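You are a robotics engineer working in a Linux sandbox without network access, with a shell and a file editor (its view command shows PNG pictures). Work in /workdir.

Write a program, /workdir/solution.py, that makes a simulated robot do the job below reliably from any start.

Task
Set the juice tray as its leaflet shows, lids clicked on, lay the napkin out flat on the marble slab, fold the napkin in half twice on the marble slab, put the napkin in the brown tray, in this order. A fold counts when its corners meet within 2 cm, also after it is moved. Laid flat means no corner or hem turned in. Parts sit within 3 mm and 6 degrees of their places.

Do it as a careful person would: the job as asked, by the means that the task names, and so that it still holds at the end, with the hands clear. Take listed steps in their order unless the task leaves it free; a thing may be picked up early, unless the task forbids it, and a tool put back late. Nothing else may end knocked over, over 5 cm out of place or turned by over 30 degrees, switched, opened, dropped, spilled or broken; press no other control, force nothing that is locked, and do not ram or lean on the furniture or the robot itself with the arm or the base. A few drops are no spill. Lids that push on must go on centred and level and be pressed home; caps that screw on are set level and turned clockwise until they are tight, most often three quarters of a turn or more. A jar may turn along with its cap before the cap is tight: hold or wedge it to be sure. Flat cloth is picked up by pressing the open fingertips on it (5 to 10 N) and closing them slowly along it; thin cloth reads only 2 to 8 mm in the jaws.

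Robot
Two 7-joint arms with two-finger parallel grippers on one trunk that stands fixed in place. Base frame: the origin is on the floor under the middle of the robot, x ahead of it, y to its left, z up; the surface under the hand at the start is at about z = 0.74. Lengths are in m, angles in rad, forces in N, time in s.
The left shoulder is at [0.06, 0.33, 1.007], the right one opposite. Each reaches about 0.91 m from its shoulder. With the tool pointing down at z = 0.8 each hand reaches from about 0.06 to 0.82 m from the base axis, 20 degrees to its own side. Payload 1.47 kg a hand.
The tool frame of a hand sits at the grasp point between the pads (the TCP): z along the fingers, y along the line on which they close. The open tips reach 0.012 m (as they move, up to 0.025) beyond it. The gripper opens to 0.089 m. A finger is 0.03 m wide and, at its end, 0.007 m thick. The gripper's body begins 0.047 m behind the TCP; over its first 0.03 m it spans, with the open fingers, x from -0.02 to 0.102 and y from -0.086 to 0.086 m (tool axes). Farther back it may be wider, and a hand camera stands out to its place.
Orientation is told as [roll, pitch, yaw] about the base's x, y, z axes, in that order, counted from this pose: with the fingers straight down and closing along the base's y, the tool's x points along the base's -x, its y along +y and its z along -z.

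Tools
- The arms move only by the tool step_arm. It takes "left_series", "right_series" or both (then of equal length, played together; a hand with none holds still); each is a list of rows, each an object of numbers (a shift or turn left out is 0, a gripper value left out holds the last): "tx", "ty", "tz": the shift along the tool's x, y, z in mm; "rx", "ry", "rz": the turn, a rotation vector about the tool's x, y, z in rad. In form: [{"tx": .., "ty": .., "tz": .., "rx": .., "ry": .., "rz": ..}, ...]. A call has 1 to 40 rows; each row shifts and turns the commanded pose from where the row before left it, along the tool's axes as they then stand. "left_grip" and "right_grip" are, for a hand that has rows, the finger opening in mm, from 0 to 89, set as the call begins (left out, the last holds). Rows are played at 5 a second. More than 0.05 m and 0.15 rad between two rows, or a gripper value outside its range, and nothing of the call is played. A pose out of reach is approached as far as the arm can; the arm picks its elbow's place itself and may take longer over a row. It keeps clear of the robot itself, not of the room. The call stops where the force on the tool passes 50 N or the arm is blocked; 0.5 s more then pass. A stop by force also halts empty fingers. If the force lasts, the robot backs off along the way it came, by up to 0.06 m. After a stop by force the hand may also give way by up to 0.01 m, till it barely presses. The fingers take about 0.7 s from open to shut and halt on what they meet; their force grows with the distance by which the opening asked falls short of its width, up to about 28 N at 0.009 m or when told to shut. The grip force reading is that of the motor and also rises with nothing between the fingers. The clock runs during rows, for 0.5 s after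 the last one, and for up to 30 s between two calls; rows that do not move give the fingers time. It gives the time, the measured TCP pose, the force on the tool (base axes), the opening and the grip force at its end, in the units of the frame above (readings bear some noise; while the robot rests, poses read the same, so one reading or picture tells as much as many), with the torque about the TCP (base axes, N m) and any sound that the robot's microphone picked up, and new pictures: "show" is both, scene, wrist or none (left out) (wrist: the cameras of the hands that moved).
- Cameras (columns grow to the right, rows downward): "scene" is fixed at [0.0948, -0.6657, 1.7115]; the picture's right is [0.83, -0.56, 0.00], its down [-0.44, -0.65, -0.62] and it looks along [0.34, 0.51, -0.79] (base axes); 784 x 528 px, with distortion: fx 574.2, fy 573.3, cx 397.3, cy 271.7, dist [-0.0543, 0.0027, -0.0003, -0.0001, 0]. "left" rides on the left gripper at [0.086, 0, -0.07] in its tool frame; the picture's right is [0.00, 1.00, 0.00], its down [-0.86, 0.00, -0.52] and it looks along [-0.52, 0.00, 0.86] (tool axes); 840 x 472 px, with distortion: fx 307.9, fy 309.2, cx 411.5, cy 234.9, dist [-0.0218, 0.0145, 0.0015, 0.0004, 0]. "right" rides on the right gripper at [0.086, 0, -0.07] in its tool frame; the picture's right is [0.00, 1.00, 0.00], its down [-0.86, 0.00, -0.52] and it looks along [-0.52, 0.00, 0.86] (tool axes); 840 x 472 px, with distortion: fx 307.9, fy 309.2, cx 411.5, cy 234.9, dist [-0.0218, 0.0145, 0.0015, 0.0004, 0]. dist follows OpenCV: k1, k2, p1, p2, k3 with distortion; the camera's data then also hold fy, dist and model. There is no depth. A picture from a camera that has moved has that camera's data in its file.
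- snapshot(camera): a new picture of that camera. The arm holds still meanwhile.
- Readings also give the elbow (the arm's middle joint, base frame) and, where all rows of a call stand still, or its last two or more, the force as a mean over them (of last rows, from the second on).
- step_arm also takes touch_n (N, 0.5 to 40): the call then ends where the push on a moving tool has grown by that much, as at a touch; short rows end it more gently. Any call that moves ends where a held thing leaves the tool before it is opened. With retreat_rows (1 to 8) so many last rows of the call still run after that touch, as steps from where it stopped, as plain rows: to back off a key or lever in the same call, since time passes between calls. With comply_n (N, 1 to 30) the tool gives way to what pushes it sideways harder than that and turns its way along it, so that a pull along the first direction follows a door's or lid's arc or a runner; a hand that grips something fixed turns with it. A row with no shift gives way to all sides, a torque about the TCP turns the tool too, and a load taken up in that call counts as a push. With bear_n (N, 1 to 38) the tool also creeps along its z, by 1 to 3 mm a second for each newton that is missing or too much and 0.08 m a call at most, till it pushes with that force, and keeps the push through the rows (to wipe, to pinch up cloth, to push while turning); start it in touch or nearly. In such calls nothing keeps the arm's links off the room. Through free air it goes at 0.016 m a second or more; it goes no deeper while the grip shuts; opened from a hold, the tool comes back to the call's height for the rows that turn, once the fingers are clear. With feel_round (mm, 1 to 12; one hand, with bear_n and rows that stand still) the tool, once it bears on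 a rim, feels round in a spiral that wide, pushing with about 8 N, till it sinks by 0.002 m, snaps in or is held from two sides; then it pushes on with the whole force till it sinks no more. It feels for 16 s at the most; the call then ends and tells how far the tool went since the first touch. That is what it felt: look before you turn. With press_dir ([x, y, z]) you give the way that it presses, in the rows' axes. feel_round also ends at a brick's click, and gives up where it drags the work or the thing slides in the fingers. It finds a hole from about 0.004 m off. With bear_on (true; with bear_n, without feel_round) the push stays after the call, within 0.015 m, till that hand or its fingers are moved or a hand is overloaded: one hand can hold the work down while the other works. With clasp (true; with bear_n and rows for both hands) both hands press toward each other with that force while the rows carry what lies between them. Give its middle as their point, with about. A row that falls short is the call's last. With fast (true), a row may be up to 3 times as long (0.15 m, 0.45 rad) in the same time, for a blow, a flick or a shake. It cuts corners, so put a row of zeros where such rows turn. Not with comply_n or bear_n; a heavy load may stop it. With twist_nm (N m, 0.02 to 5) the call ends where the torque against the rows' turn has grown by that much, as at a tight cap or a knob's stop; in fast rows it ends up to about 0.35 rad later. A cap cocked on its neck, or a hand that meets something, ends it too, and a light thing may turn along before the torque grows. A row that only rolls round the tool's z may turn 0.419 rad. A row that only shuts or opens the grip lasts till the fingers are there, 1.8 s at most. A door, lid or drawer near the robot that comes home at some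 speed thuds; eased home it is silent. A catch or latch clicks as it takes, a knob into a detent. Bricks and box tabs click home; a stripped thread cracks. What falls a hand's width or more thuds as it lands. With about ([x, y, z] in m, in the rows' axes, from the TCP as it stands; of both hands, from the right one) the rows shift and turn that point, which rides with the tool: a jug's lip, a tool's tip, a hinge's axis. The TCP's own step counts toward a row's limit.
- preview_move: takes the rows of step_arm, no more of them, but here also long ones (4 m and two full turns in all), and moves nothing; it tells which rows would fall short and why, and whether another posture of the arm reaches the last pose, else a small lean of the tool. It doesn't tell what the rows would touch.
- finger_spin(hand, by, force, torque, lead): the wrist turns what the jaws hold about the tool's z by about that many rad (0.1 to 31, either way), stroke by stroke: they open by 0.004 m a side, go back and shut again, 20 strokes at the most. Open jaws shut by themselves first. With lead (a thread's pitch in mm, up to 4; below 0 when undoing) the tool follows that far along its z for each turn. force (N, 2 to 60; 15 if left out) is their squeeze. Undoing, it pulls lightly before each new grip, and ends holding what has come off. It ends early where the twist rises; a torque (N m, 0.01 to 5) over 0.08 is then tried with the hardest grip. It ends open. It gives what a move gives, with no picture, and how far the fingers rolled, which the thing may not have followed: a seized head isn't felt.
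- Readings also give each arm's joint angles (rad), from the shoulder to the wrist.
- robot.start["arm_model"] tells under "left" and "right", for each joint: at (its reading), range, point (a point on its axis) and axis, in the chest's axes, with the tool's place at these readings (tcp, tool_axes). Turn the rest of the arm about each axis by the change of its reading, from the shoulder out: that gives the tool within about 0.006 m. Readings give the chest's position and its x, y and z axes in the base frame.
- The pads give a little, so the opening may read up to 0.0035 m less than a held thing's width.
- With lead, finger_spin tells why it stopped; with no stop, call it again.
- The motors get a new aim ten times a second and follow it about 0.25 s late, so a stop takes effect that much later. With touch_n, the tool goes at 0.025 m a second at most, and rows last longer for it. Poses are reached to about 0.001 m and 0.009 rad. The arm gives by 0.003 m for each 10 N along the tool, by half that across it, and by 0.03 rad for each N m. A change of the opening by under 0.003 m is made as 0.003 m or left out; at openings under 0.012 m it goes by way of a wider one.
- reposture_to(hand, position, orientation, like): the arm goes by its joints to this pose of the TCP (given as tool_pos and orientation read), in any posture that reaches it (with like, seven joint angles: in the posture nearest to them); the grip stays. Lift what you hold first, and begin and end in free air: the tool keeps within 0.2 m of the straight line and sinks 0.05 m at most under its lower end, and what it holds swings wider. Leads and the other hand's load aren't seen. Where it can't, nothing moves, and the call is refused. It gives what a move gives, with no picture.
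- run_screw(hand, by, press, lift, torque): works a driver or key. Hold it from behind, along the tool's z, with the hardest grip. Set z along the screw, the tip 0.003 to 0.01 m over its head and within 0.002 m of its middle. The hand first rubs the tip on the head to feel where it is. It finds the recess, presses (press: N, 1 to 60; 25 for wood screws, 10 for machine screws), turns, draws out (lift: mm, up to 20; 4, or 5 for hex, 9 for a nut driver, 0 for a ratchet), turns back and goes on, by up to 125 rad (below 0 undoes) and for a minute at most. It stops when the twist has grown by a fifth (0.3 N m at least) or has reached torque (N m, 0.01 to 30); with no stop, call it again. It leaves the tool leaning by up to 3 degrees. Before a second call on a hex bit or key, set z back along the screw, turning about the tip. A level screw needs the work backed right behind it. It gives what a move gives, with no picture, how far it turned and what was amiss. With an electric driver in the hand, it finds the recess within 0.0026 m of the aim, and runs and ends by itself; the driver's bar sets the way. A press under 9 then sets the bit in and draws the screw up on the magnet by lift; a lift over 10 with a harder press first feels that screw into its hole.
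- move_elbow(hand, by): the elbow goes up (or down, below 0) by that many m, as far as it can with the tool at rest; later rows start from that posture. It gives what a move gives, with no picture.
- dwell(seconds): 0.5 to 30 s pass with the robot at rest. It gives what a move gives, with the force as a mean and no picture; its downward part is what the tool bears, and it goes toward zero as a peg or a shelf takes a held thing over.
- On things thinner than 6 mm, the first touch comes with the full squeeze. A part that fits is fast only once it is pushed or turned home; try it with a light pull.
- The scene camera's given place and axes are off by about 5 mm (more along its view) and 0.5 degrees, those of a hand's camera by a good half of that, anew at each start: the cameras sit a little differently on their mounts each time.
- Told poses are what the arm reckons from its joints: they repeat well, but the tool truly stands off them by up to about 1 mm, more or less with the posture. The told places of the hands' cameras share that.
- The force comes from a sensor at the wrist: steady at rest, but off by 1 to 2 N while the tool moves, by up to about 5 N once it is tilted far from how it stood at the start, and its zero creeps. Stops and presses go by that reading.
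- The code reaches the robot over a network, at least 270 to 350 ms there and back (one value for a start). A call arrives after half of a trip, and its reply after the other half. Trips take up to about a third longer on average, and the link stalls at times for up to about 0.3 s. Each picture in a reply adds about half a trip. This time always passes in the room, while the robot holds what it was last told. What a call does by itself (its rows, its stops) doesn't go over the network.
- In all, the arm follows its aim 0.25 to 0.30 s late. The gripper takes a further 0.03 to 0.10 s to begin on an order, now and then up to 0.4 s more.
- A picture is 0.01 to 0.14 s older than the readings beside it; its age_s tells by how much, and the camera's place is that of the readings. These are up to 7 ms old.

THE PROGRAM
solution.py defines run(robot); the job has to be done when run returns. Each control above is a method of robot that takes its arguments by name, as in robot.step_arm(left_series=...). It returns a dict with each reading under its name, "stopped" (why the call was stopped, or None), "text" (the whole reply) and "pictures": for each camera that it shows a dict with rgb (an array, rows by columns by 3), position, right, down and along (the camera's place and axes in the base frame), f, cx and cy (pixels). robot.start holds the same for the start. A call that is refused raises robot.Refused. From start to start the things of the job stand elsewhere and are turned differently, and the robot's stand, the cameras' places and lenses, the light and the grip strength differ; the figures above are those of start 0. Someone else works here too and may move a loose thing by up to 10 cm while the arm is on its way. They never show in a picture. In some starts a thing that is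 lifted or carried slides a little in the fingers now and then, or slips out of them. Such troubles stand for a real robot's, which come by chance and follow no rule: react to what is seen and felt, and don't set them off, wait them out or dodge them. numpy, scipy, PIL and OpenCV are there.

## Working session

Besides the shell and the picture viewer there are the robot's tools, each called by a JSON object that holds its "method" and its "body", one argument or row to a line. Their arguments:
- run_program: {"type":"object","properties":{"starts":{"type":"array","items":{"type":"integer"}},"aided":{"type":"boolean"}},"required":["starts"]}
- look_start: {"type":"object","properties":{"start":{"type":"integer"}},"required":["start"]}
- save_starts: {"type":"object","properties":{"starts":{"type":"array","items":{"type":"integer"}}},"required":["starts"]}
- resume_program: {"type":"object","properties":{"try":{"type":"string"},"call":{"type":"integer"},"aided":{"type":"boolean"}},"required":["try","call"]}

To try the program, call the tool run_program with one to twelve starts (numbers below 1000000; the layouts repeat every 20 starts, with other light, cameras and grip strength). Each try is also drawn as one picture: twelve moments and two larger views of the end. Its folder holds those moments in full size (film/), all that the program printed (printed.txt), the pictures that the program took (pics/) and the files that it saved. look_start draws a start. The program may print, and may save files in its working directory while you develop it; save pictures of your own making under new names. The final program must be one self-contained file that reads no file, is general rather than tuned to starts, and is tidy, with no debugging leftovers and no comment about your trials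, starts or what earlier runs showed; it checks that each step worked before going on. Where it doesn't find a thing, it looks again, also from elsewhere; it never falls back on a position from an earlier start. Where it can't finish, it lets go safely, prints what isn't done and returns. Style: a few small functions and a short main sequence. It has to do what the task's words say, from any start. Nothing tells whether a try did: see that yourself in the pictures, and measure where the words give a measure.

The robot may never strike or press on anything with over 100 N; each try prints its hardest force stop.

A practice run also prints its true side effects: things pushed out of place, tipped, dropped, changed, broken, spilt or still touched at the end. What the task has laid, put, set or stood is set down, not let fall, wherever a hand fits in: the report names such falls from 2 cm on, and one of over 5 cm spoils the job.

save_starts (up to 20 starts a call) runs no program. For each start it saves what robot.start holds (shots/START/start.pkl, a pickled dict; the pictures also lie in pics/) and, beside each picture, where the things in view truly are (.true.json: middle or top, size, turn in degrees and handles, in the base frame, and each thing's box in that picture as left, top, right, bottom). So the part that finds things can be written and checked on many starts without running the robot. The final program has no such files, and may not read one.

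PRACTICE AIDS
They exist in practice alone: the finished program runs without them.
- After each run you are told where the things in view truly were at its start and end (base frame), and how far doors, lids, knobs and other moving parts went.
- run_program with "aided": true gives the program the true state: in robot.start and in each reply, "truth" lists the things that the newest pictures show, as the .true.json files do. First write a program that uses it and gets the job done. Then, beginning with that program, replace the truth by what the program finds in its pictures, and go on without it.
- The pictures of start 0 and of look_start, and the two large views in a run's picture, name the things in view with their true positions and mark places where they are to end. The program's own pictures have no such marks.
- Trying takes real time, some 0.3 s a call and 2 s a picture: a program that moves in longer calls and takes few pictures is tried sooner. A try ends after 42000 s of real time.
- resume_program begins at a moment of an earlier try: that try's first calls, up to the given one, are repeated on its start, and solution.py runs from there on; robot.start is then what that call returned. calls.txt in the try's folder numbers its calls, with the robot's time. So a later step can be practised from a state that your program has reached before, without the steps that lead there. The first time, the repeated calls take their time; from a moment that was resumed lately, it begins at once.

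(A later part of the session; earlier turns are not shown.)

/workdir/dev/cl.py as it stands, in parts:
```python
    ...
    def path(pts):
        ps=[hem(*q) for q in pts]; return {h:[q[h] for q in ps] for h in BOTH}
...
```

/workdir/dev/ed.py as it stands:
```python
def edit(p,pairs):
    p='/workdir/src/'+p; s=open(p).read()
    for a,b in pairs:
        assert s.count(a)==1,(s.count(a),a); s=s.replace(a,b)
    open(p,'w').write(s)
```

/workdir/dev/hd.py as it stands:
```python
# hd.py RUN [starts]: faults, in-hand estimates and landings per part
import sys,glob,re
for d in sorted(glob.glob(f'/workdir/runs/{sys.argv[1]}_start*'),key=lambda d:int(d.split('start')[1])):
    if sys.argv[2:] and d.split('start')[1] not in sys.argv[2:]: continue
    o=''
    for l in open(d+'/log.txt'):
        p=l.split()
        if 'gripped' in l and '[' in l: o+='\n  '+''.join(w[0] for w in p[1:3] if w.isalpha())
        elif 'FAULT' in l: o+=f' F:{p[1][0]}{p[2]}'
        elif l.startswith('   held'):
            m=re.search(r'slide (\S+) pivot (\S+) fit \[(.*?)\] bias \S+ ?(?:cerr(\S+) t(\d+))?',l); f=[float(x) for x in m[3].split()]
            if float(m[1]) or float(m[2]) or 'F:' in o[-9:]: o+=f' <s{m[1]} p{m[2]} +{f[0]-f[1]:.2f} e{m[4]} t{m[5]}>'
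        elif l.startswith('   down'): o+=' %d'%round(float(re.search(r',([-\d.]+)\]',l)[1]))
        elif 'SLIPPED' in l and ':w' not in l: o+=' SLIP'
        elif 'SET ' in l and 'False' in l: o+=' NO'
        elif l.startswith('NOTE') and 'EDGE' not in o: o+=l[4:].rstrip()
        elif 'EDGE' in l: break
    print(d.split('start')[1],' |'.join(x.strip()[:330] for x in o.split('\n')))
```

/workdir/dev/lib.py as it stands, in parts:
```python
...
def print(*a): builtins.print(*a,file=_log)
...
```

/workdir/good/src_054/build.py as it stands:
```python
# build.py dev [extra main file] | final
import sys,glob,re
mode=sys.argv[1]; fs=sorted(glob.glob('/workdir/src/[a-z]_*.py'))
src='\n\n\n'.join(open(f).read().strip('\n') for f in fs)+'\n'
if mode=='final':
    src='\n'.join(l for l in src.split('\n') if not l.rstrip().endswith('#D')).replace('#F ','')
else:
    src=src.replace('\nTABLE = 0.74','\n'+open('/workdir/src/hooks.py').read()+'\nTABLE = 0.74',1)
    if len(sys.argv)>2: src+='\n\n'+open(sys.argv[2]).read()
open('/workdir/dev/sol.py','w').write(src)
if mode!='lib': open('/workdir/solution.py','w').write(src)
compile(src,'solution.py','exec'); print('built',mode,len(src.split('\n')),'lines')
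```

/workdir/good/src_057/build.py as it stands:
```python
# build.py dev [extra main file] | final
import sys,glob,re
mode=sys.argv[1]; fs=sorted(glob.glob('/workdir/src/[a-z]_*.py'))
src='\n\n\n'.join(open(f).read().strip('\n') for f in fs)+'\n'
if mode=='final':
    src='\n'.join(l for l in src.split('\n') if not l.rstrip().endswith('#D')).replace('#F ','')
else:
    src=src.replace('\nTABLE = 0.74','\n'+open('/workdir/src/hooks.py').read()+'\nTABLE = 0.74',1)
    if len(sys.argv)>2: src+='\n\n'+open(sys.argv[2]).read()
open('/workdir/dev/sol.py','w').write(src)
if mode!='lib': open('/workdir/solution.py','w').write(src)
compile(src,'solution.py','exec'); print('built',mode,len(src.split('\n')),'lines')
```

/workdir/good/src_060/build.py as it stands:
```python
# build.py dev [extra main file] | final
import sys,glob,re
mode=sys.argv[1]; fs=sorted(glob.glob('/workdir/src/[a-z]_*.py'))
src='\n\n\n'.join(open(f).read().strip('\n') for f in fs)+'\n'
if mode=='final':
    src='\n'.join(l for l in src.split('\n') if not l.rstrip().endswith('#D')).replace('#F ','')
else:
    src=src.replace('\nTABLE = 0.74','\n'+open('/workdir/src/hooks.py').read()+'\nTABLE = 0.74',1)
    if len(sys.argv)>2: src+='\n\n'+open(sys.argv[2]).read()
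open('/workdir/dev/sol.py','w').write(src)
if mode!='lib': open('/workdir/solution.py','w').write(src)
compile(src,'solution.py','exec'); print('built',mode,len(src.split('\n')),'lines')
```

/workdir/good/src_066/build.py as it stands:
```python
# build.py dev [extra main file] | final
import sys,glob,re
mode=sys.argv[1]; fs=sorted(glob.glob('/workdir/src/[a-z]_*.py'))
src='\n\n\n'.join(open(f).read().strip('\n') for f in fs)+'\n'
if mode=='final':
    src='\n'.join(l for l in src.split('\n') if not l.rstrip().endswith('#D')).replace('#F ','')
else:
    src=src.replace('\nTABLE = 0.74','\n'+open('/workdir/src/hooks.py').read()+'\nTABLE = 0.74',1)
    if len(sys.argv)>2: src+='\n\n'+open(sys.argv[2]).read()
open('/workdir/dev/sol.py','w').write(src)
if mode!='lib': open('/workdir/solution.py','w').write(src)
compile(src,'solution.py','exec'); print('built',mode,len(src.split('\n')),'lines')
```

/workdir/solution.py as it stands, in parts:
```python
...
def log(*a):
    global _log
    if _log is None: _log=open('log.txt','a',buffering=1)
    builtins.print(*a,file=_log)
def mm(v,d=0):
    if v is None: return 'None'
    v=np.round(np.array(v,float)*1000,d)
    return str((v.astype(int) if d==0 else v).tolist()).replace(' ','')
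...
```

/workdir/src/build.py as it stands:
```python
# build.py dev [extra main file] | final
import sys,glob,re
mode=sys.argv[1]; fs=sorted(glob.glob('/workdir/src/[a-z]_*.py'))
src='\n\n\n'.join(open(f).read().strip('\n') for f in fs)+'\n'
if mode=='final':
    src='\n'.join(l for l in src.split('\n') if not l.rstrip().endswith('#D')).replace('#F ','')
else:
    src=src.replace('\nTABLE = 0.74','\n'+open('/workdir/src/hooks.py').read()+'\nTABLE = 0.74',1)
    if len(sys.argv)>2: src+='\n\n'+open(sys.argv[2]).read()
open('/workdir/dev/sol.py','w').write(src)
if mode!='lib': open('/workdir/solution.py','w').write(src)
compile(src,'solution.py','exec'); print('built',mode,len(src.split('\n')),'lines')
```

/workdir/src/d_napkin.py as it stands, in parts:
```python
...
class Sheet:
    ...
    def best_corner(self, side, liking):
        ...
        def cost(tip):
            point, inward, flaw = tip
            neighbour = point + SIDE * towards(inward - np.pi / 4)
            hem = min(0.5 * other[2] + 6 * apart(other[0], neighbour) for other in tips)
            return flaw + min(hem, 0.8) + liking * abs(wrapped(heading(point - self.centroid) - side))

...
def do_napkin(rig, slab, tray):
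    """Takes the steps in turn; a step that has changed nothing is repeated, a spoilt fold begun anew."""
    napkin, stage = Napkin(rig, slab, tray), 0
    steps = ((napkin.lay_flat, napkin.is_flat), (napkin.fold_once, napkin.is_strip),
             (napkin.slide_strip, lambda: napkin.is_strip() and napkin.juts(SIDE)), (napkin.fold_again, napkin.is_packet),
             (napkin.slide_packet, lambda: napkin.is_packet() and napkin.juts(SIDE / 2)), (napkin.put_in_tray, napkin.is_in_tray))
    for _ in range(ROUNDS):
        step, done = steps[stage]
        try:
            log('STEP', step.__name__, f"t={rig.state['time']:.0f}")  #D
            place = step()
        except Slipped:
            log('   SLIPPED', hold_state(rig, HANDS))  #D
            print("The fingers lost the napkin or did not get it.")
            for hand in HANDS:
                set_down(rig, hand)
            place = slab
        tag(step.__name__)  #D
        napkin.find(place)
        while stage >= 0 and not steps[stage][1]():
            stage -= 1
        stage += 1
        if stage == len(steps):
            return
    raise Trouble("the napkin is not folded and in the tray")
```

```bash
cd /workdir && cp -r src good/src_066; python dev/hd.py 066 96 97; grep -n -B2 -A8 "SLIPPED" runs/066_start96/log.txt | cut -c1-170 | head -24; grep -n -B3 -A6 "SLIPPED" runs/066_start97/log.txt | cut -c1-170 | head -20; python dev/sm.py 066 | cut -c1-330
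```

```text
96  |s 0 |oc <s2.8 p0.0 +0.35 e[0,0,0] t0> 0 |gc 0 |ol 0 |gl 1 |fs 0 |ss SLIP NO any 0.59 [640,-309,798] tilt 137 true[640,-309,796] t42 fallen grip [0,0,0] w 8 lean 0 put swing 0.74 [1,0,-10] [-0.1  0.2  0.8] [282,-233,1180] [ 0.3  0.8  0.5  1.5  0.5  0.9 -1.7] |ss 0
97  |s 0 |oc 0 |gc SLIP NO any 0.68 [424,-89,787] tilt 0 true[424,-88,788] t0 |gc 0 |ol 2 |gl 1 |fs 0 |ss 0
66-   gripped second straw 8.0 [-0.0,0.2,0.3] room 35
67-[193] t=334  |r [640,-318,1018] F[0.0, 0.4, 0.2] w0.0 g23 stopped in row 4 (right hand): the held thing left the tool; the commanded pose is now the measured one {'hea
68:   SLIPPED second straw [640,-318,1018]
69-   SET second straw False None true[640,-309,796] t42
70-NOTE any 0.59 [640,-309,798] tilt 137 true[640,-309,796] t42
71-   sight green lid 0.61 0.21 [-2.5,1.5,0.0] err[-1,2]
72-NOTE fallen grip [0,0,0] w 8 lean 0
73-    elbow [241,-122,1120] [ 0.8  1.   0.4  0.4 -0.3  1.7 -1.1]
74-[210] t=377 move_elbow by=0.3 |r [499,187,1000] F[-0.1, 0.1, 0.1] w7.7 g28  {'right hand out of reach, approached as far as the arm can': 'row 1'} W637
75-    elbow [250,-205,1199] [ 0.5  0.7  0.5  1.1  0.   1.3 -1.2]
76-[212] t=380 move_elbow by=0.3 |r [501,188,1001] F[-0.3, 0.0, 0.1] w7.7 g28  {'right hand out of reach, approached as far as the arm can': 'row 1'} W642
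33-   sight green cup 0.66 0.4 [1.3,0.8,0.0] err[1,1]
34-   gripped green cup 53.1 [0.6,0.3,-0.1] room 35
35-[98] t=176  |r [453,-122,901] F[0.3, 0.5, 0.3] w0.0 g22 stopped in row 9 (right hand): the held thing left the tool; the commanded pose is now the measured one  W306
36:   SLIPPED green cup [453,-122,901]
37-   SET green cup False None true[424,-88,788] t0
38-NOTE any 0.68 [424,-89,787] tilt 0 true[424,-88,788] t0
39-   choose green cup 0.49 [423,-88,740] err[-1,0] [-0.04 -0.02]
40-   sight far ring 0.81 0.0 [0.9,-0.8,0.0] 
41-   sight green cup 0.6 0.09 [0.9,-1.5,0.0] err[0,-2]
42-   sight green cup 0.71 0.18 [1.0,1.1,0.0] err[1,0]
== 92  p64 0.35 (o0.39 h69 D13)
 lay_flat L0.2 p65 0.47 (o0.7 h56 D64) R0.06 hang 2.0/2.0 p66 0.93 [266,255,265,256] (o0.97 h14 D10 d9)
 lay_flat p67 0.98 [270,269,265,264] (o1.0 h7 D9 d8)
 lay_flat p68 0.98 [267,270,269,269] (o1.0 h5 D8 d8)
 lay_flat square 8 p69 0.99 [270,272,270,268] (o1.0 h5 D0 d1)
 fold_once p70 0.50 [139,281] (o0.53 h12 gaps [3,5])
 slide_strip p71 0.47 [136,268] (o0.51 h6 gaps [3,5])
 fold_again scoop l:w2.0,g22 [-0.4  0.2 -0.3] p72 0.25 [141,141] (o0.26 h17 gap 8)
 slide_packet p73 0.23 [141,135] (o0.27 h17 gap 8)
 put_in_tray scoop l:w3.2,g22 [-0.1  0.   0.1] p74 0.25 [143,142] (o0.27 h22 gap 4)
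== 93  p58 0.33 (o0.37 h60 D2)
 lay_flat L0.08 p59 0.48 (o0.69 h56 D57) R0.08 hang 2.4/2.0 p61 0.90 [262,260,259,233] (o0.93 h20 D29 d28)
 lay_flat p62 0.96 [269,267,262,261] (o0.99 h7 D13 d13)
 lay_flat p63 0.97 [266,268,270,265] (o1.0 h5 D6 d6)
 lay_flat square 6 p64 0.98 [269,270,270,266] (o1.0 h5 D3 d1)
 fold_once p65 0.49 [137,280] (o0.53 h15 gaps [5,5])
 slide_strip p66 0.48 [137,272] (o0.52 h13 gaps [4,5])
 fold_again scoop l:w2.0,g28 [ 0.8 -0.8  0.3] p67 0.25 [142,141] (o0.28 h18 gap 9)
 slide_packet p68 0.24 [141,134] (o0.26 h18 gap 12)
 put_in_tray scoop l:w3.1,g28 [ 0.9 -0.5  0.5] p69 0.26 [144,144] (o0.27 h22 gap 9)
== 94  p58 0.34 (o0.41 h48 D-33)
 lay_flat L0.17 p59 0.41 (o0.74 h56 D7) R0.08 hang 1.9/1.9 p60 0.92 [263,256,263,260] (o0.97 h11 D6 d6)
 lay_flat p61 0.96 [268,267,263,265] (o1.0 h9 D8 d6)
 lay_flat p62 0.96 [266,267,266,267] (o1.0 h6 D8 d7)
 lay_flat square 7 p63 0.97 [267,268,267,265] (o1.0 h7 D1 d1)
 fold_once p64 0.49 [137,278] (o0.5 h16 gaps [4,4])
 slide_strip p65 0.47 [136,270] (o0.51 h15 gaps [4,5])
 fold_again scoop l:w1.9,g28 [ 0.8 -0.6  0. ] p66 0.25 [141,139] (o0.27 h17 gap 8)
 slide_packet p67 0.23 [141,134] (o0.25 h17 gap 9)
 put_in_tray scoop l:w3.2,g28 [ 0.4 -0.7  0.2] p68 0.26 [143,145] (o0.27 h23 gap 7)
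== 95  p58 0.35 (o0.38 h61 D18)
 lay_flat L0.39 p59 0.38 (o0.64 h62 D50) R0.06 hang 1.9/1.9 p60 0.86 [264,261,236,223] (o0.88 h25 D49 d43)
 lay_flat p61 0.96 [270,269,266,258] (o1.0 h14 D14 d13)
 lay_flat p62 0.97 [268,270,269,264] (o1.0 h7 D6 d6)
 lay_flat square 6 p63 0.98 [269,271,271,267] (o1.0 h7 D0 d0)
 fold_once p64 0.49 [138,275] (o0.53 h12 gaps [3,3])
 slide_strip p65 0.47 [137,266] (o0.51 h9 gaps [3,4])
 fold_again scoop l:w1.9,g28 [-0.7  1.1 -0.5] p66 0.25 [141,140] (o0.26 h17 gap 6)
 slide_packet p67 0.24 [140,136] (o0.26 h15 gap 9)
 put_in_tray scoop l:w3.3,g28 [-0.6  1.1 -0.6] p68 0.25 [143,141] (o0.27 h23 gap 8)
== 96  p65 0.30 (o0.34 h55 D-12)
 lay_flat L0.09 p66 0.38 (o0.65 h63 D32) R0.15 hang 2.1/2.1 p67 0.93 [264,261,258,260] (o0.97 h17 D12 d12)
 lay_flat p68 0.96 [267,266,264,266] (o0.99 h7 D6 d5)
 lay_flat p69 0.97 [265,268,270,268] (o1.0 h6 D5 d6)
 lay_flat square 6 p70 0.98 [267,271,270,268] (o1.0 h5 D1 d1)
 fold_once p71 0.49 [137,274] (o0.53 h10 gaps [3,4])
 slide_strip p72 0.49 [136,275] (o0.53 h9 gaps [4,4])
 slide_strip p73 0.47 [136,269] (o0.51 h9 gaps [2,4])
 fold_again scoop l:w2.4,g28 [-1.5  0.4  0.4] p74 0.25 [142,139] (o0.27 h17 gap 7)
 slide_packet p75 0.22 [141,131] (o0.26 h16 gap 7)
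 slide_packet p76 0.24 [141,137] (o0.27 h16 gap 6)
 put_in_tray scoop l:w3.2,g28 [-1.6  0.5  0.2] p77 0.25 [142,142] (o0.26 h22 gap 9)
== 97  p66 0.33 (o0.39 h60 D-22)
 lay_flat L0.26 p67 0.52 (o0.65 h72 D34) R0.03 hang 2.1/2.1 p68 0.92 [267,262,258,260] (o0.96 h20 D14 d14)
 lay_flat p69 0.98 [268,270,266,268] (o1.0 h8 D8 d7)
 lay_flat p70 0.98 [268,269,269,269] (o1.0 h6 D6 d6)
 lay_flat square 6 p71 0.99 [269,271,271,270] (o1.0 h6 D1 d-1)
 fold_once p72 0.49 [138,279] (o0.53 h12 gaps [4,4])
 slide_strip p73 0.47 [137,268] (o0.51 h9 gaps [3,3])
 fold_again scoop l:w2.3,g28 [ 1.1 -0.5 -0.1] p74 0.25 [142,140] (o0.26 h16 gap 7)
 slide_packet p75 0.23 [141,133] (o0.26 h15 gap 9)
 put_in_tray scoop l:w3.2,g28 [ 1.2 -0.4 -0.1] p76 0.26 [142,142] (o0.27 h22 gap 7)
== 98  p58 0.35 (o0.39 h56 D-23)
 lay_flat L0.34 p59 0.50 (o0.75 h55 D15) R0.07 hang 2.0/2.0 p60 0.94 [264,259,266,257] (o0.97 h12 D7 d6)
 lay_flat p61 0.97 [269,269,266,265] (o1.0 h7 D6 d6)
 lay_flat p62 0.98 [268,270,271,265] (o1.0 h6 D4 d3)
 fold_once p63 0.5 [138,278] (o0.53 h15 gaps [5,6])
 slide_strip p64 0.48 [137,271] (o0.51 h12 gaps [4,5])
 fold_again scoop l:w2.0,g28 [-1.1 -5.4 -3.3] p65 0.25 [144,140] (o0.27 h17 gap 9)
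 slide_packet p66 0.24 [141,136] (o0.25 h16 gap 10)
 put_in_tray scoop l:w3.1,g28 [-1.2 -5.2 -3.2] p67 0.26 [143,141] (o0.25 h23 gap 6)
== 99  p58 0.34 (o0.39 h61 D1)
 lay_flat L0.13 p59 0.49 (o0.67 h54 D66) R0.1 hang 1.9/1.9 p60 0.92 [264,255,265,253] (o0.97 h12 D5 d4)
 lay_flat p61 0.96 [270,267,263,263] (o1.0 h8 D6 d5)
 lay_flat p62 0.97 [267,268,267,265] (o1.0 h5 D4 d4)
 fold_once p63 0.49 [137,279] (o0.51 h15 gaps [4,6])
 slide_strip p64 0.48 [137,271] (o0.5 h15 gaps [4,6])
 fold_again scoop l:w1.9,g25 [-0.2  0.  -0.7] p65 0.25 [142,140] (o0.26 h18 gap 10)
 slide_packet p66 0.24 [141,136] (o0.25 h18 gap 10)
 put_in_tray scoop l:w3.0,g25 [ 0.  -0.2 -0.9] p67 0.25 [142,142] (o0.27 h23 gap 9)
== 100  p58 0.37 (o0.4 h61 D4)
 lay_flat L0.05 p59 0.45 (o0.63 h63 D55) R0.1 hang 2.4/2.0 p60 0.81 (o0.82 h22 D19)
 lay_flat p61 0.97 [272,269,266,263] (o0.97 h9 D13 d13)
 lay_flat p62 0.98 [270,269,269,265] (o0.99 h7 D8 d9)
 lay_flat square 9 p63 0.99 [270,272,271,268] (o1.0 h6 D1 d1)
 fold_once p64 0.50 [139,280] (o0.51 h12 gaps [3,7])
 slide_strip p65 0.48 [137,269] (o0.51 h6 gaps [3,6])
 fold_again scoop l:w2.0,g28 [-2.2 -1.5 -0.3] p66 0.25 [144,141] (o0.27 h18 gap 11)
 slide_packet p67 0.24 [143,136] (o0.26 h18 gap 10)
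 put_in_tray scoop l:w3.1,g28 [-1.9 -1.2 -0.6] p68 0.27 [146,146] (o0.26 h23 gap 6)
== 101  p58 0.27 (o0.36 h64 D4)
 lay_flat L0.17 p59 0.36 (o0.73 h57 D12) R0.12 hang 2.0/2.0 p60 0.94 [264,256,265,259] (o0.95 h11 D7 d7)
 lay_flat p61 0.97 [268,266,265,265] (o1.0 h8 D6 d6)
 lay_flat p62 0.97 [265,268,269,268] (o1.0 h5 D7 d7)
 lay_flat square 7 p63 0.98 [268,270,268,268] (o1.0 h5 D1 d3)
 fold_once p64 0.49 [137,274] (o0.53 h14 gaps [4,6])
 slide_strip p65 0.47 [136,268] (o0.51 h14 gaps [5,6])
 fold_again scoop l:w2.0,g28 [-3.2 -2.7 -4.3] p66 0.25 [142,139] (o0.27 h18 gap 12)
 slide_packet p67 0.23 [140,132] (o0.26 h18 gap 12)
 put_in_tray scoop l:w3.2,g28 [-3.1 -2.6 -4.2] p68 0.26 [144,145] (o0.27 h25 gap 9)
== 102  p58 0.30 (o0.44 h57 D18)
 lay_flat L0.43 p59 0.30 (o0.52 h54 D1) SLIP p61 0.53 (o0.57 h35 D2)
 lay_flat turn -1.81 p62 0.59 (o0.63 h31 D-71) L0.07 p63 0.46 (o0.88 h56 D13) R0.06 hang 2.1/2.1 p64 0.91 [264,251,264,253] (o0.96 h13 D-14 d-13)
 lay_flat p65 0.96 [266,265,265,264] (o0.98 h8 D-12 d-10)
 lay_flat p66 0.97 [263,267,269,265] (o1.0 h7 D-11 d-8)
 lay_flat square -8 p67 0.97 [267,267,270,267] (o1.0 h6 D-4 d-4)
 fold_once p68 0.49 [136,277] (o0.5 h10 gaps [3,7])
 slide_strip p69 0.47 [136,271] (o0.51 h5 gaps [3,9])
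 fold_again scoop l:w2.1,g28 [ 0.4 -1.5  0. ] p70 0.25 [139,140] (o0.27 h15 gap 7)
 slide_packet p71 0.22 [140,131] (o0.25 h15 gap 7)
 put_in_tray scoop l:w3.1,g28 [ 0.6 -1.4 -0.1] p72 0.25 [143,141] (o0.26 h20 gap 3)
== 103  p58 0.37 (o0.39 h46 D-13)
 lay_flat L0.25 p59 0.51 (o0.7 h61 D12) R0.09 hang 2.0/2.0 p60 0.92 [264,254,267,252] (o0.93 h16 D6 d7)
 lay_flat p61 0.97 [270,266,266,262] (o0.99 h10 D6 d4)
 lay_flat p62 0.97 [268,266,270,266] (o0.99 h5 D3 d3)
 fold_once p63 0.49 [138,278] (o0.48 h16 gaps [6,6])
 slide_strip p64 0.48 [137,270] (o0.49 h15 gaps [6,6])
 fold_again scoop l:w2.0,g28 [-0.3  0.   0. ] p65 0.25 [146,140] (o0.27 h18 gap 12)
 slide_packet p66 0.24 [143,136] (o0.25 h18 gap 14)
 put_in_tray scoop l:w3.3,g28 [ 0.  -0.6 -0.1] p67 0.26 [145,145] (o0.28 h24 gap 12)
```

```bash
cd /workdir && python src/build.py final && grep -nE "#D|#F|log\(|tag\(|truth|inject|traceback|pickle|open\(" solution.py; python -m pyflakes solution.py 2>/dev/null; awk 'length>125' solution.py | wc -l; awk '{ if (length>m) m=length } END {print m}' solution.py; grep -n "#" solution.py | grep -v -- "-----" | cut -c1-150; tail -18 solution.py; python - <<'E'
import ast,re
src=open('/workdir/solution.py').read(); t=ast.parse(src)
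names=[n.name for n in ast.walk(t) if isinstance(n,(ast.FunctionDef,ast.ClassDef))]+[x.id for n in t.body if isinstance(n,ast.Assign) for tg in n.targets for x in ast.walk(tg) if isinstance(x,ast.Name)]
print('unused',[n for n in names if len(re.findall(r'\b'+n+r'\b',src))<2])
print('longest',sorted([(n.end_lineno-n.lineno+1,n.name) for n in ast.walk(t) if isinstance(n,ast.FunctionDef)])[-8:])
for f in ast.walk(t):
    if isinstance(f,ast.FunctionDef):
        st={x.id for x in ast.walk(f) if isinstance(x,ast.Name) and isinstance(x.ctx,ast.Store)}; ld={x.id for x in ast.walk(f) if isinstance(x,ast.Name) and isinstance(x.ctx,ast.Load)}
        if st-ld-{'_'}: print(f.name,st-ld)
E
```

```text
built final 1336 lines
253:        smooth = cv2.GaussianBlur(np.log(self.rgb.astype(np.float32) + 25), (0, 0), 0.8)
324:    grey = np.log(top.mean(-1))
391:    pale = np.nan_to_num(np.clip((np.log(top[..., 2] / top[..., 0]) + 0.35) / 0.25, -1, 1))
441:    red, green, blue = np.moveaxis(np.log(colours), -1, 0)
911:        self.blueness = np.log(self.top[..., 2] / self.top[..., 0]) * view.shows(pixels)
949:        shading = ndimage.gaussian_gradient_magnitude(np.log(self.top[..., 2]), 1.5)
8
130
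12:TIP = 0.025                       # nearly shut fingertips beyond the TCP
407:    foot: float = TABLE           # the level on which it stands at first
408:    grip: float = 0.0             # fingertips above its base
410:    sink: float = 0.0             # from clear above its place down into it
428:ORANGE, GREEN, WHITE = vec(0.58, -1.1), vec(-0.45, -0.85), vec(0.17, -0.27)    # log of red and of blue over green
434:# The leaflet: each part, what it goes into or onto, and the level of its base there.
456:    edges: list                   # as seen from sides between its top and its base
457:    on: np.ndarray                # where its colour is read
458:    beside: np.ndarray            # where the ground's is
459:    grip: float                   # where it is held, from its base
460:    swing: float                  # how far the hand may pitch to stand it on the table
461:    rocks_back: float             # the tilt from which it stands up by itself
462:    rest: float = np.pi / 2       # the tilt at which it lies still
530:        self.free = slab + (-0.22, -0.65), slab + (0.25, 0.2)       # where a fallen part can be gripped
654:PADS = 0.012                      # the middle of the pads' grip beyond the TCP
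655:BOSS = 0.0216                     # the width of a lid's boss
656:LYING_TURN, STANDING_TURN = 5.4, 4.3    # wrist turns that let the hand lean down to a part, and pitch up with it
895:JUT = 0.024                       # how far a folded end is slid out over the table's edge
896:PINCH = 0.038                     # the opening that raises one even loop of this cloth
897:EVEN_LOOP = 0.00175               # the jaws read less when they hold only one flank of that loop
        if stage == len(steps):
            return
    raise Trouble("the napkin is not folded and in the tray")


def run(robot):
    rig = Rig(robot)
    try:
        scene = Scene(rig, find_slab(rig))
        set_tray(scene)
        do_napkin(rig, scene.slab, scene.tray()[0])
        print("The tray is set and the folded napkin lies in it.")
    except (Trouble, robot.Refused) as trouble:
        print(f"Not finished: {trouble}; the steps after that are not done either.")
        for hand in HANDS:
            set_down(rig, hand)
    for hand in HANDS:
        rig.park(hand)
unused []
longest [(18, 'put_on_marble'), (19, 'stand_up'), (22, 'do_napkin'), (23, 'any_pose'), (23, 'fold_once'), (23, 'pick'), (25, 'spread'), (27, 'set_part')]
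do_napkin {'_', 'done'}
take_corner {'flaw'}
```

```bash
cd /workdir && python - <<'E'
import sys; sys.path.insert(0,'dev')
from ed import edit
edit('d_napkin.py',[('''        step, done = steps[stage]
''','''        step = steps[stage][0]
'''),('''        point, inward, flaw = tip
        log('   corner', hand, mm(point), round(flaw, 2))  #D
''','''        point, inward, _ = tip
        log('   corner', hand, mm(point), round(tip[2], 2))  #D
''')])
E
python src/build.py final && cp solution.py good/sol_067.py
cat > dev/ck.py <<'E'
# ck.py RUN: list files of a run folder that may hold the end truth
import sys,glob
print(sorted(p.split('/')[-1] for p in glob.glob(sorted(glob.glob(f'/workdir/runs/{sys.argv[1]}_start*'))[0]+'/*') if not p.endswith('.pkl')))
E
python dev/ck.py 054
```

```text
built final 1336 lines
['calls.txt', 'film', 'film.png', 'pics', 'printed.txt', 'solution.py']
```

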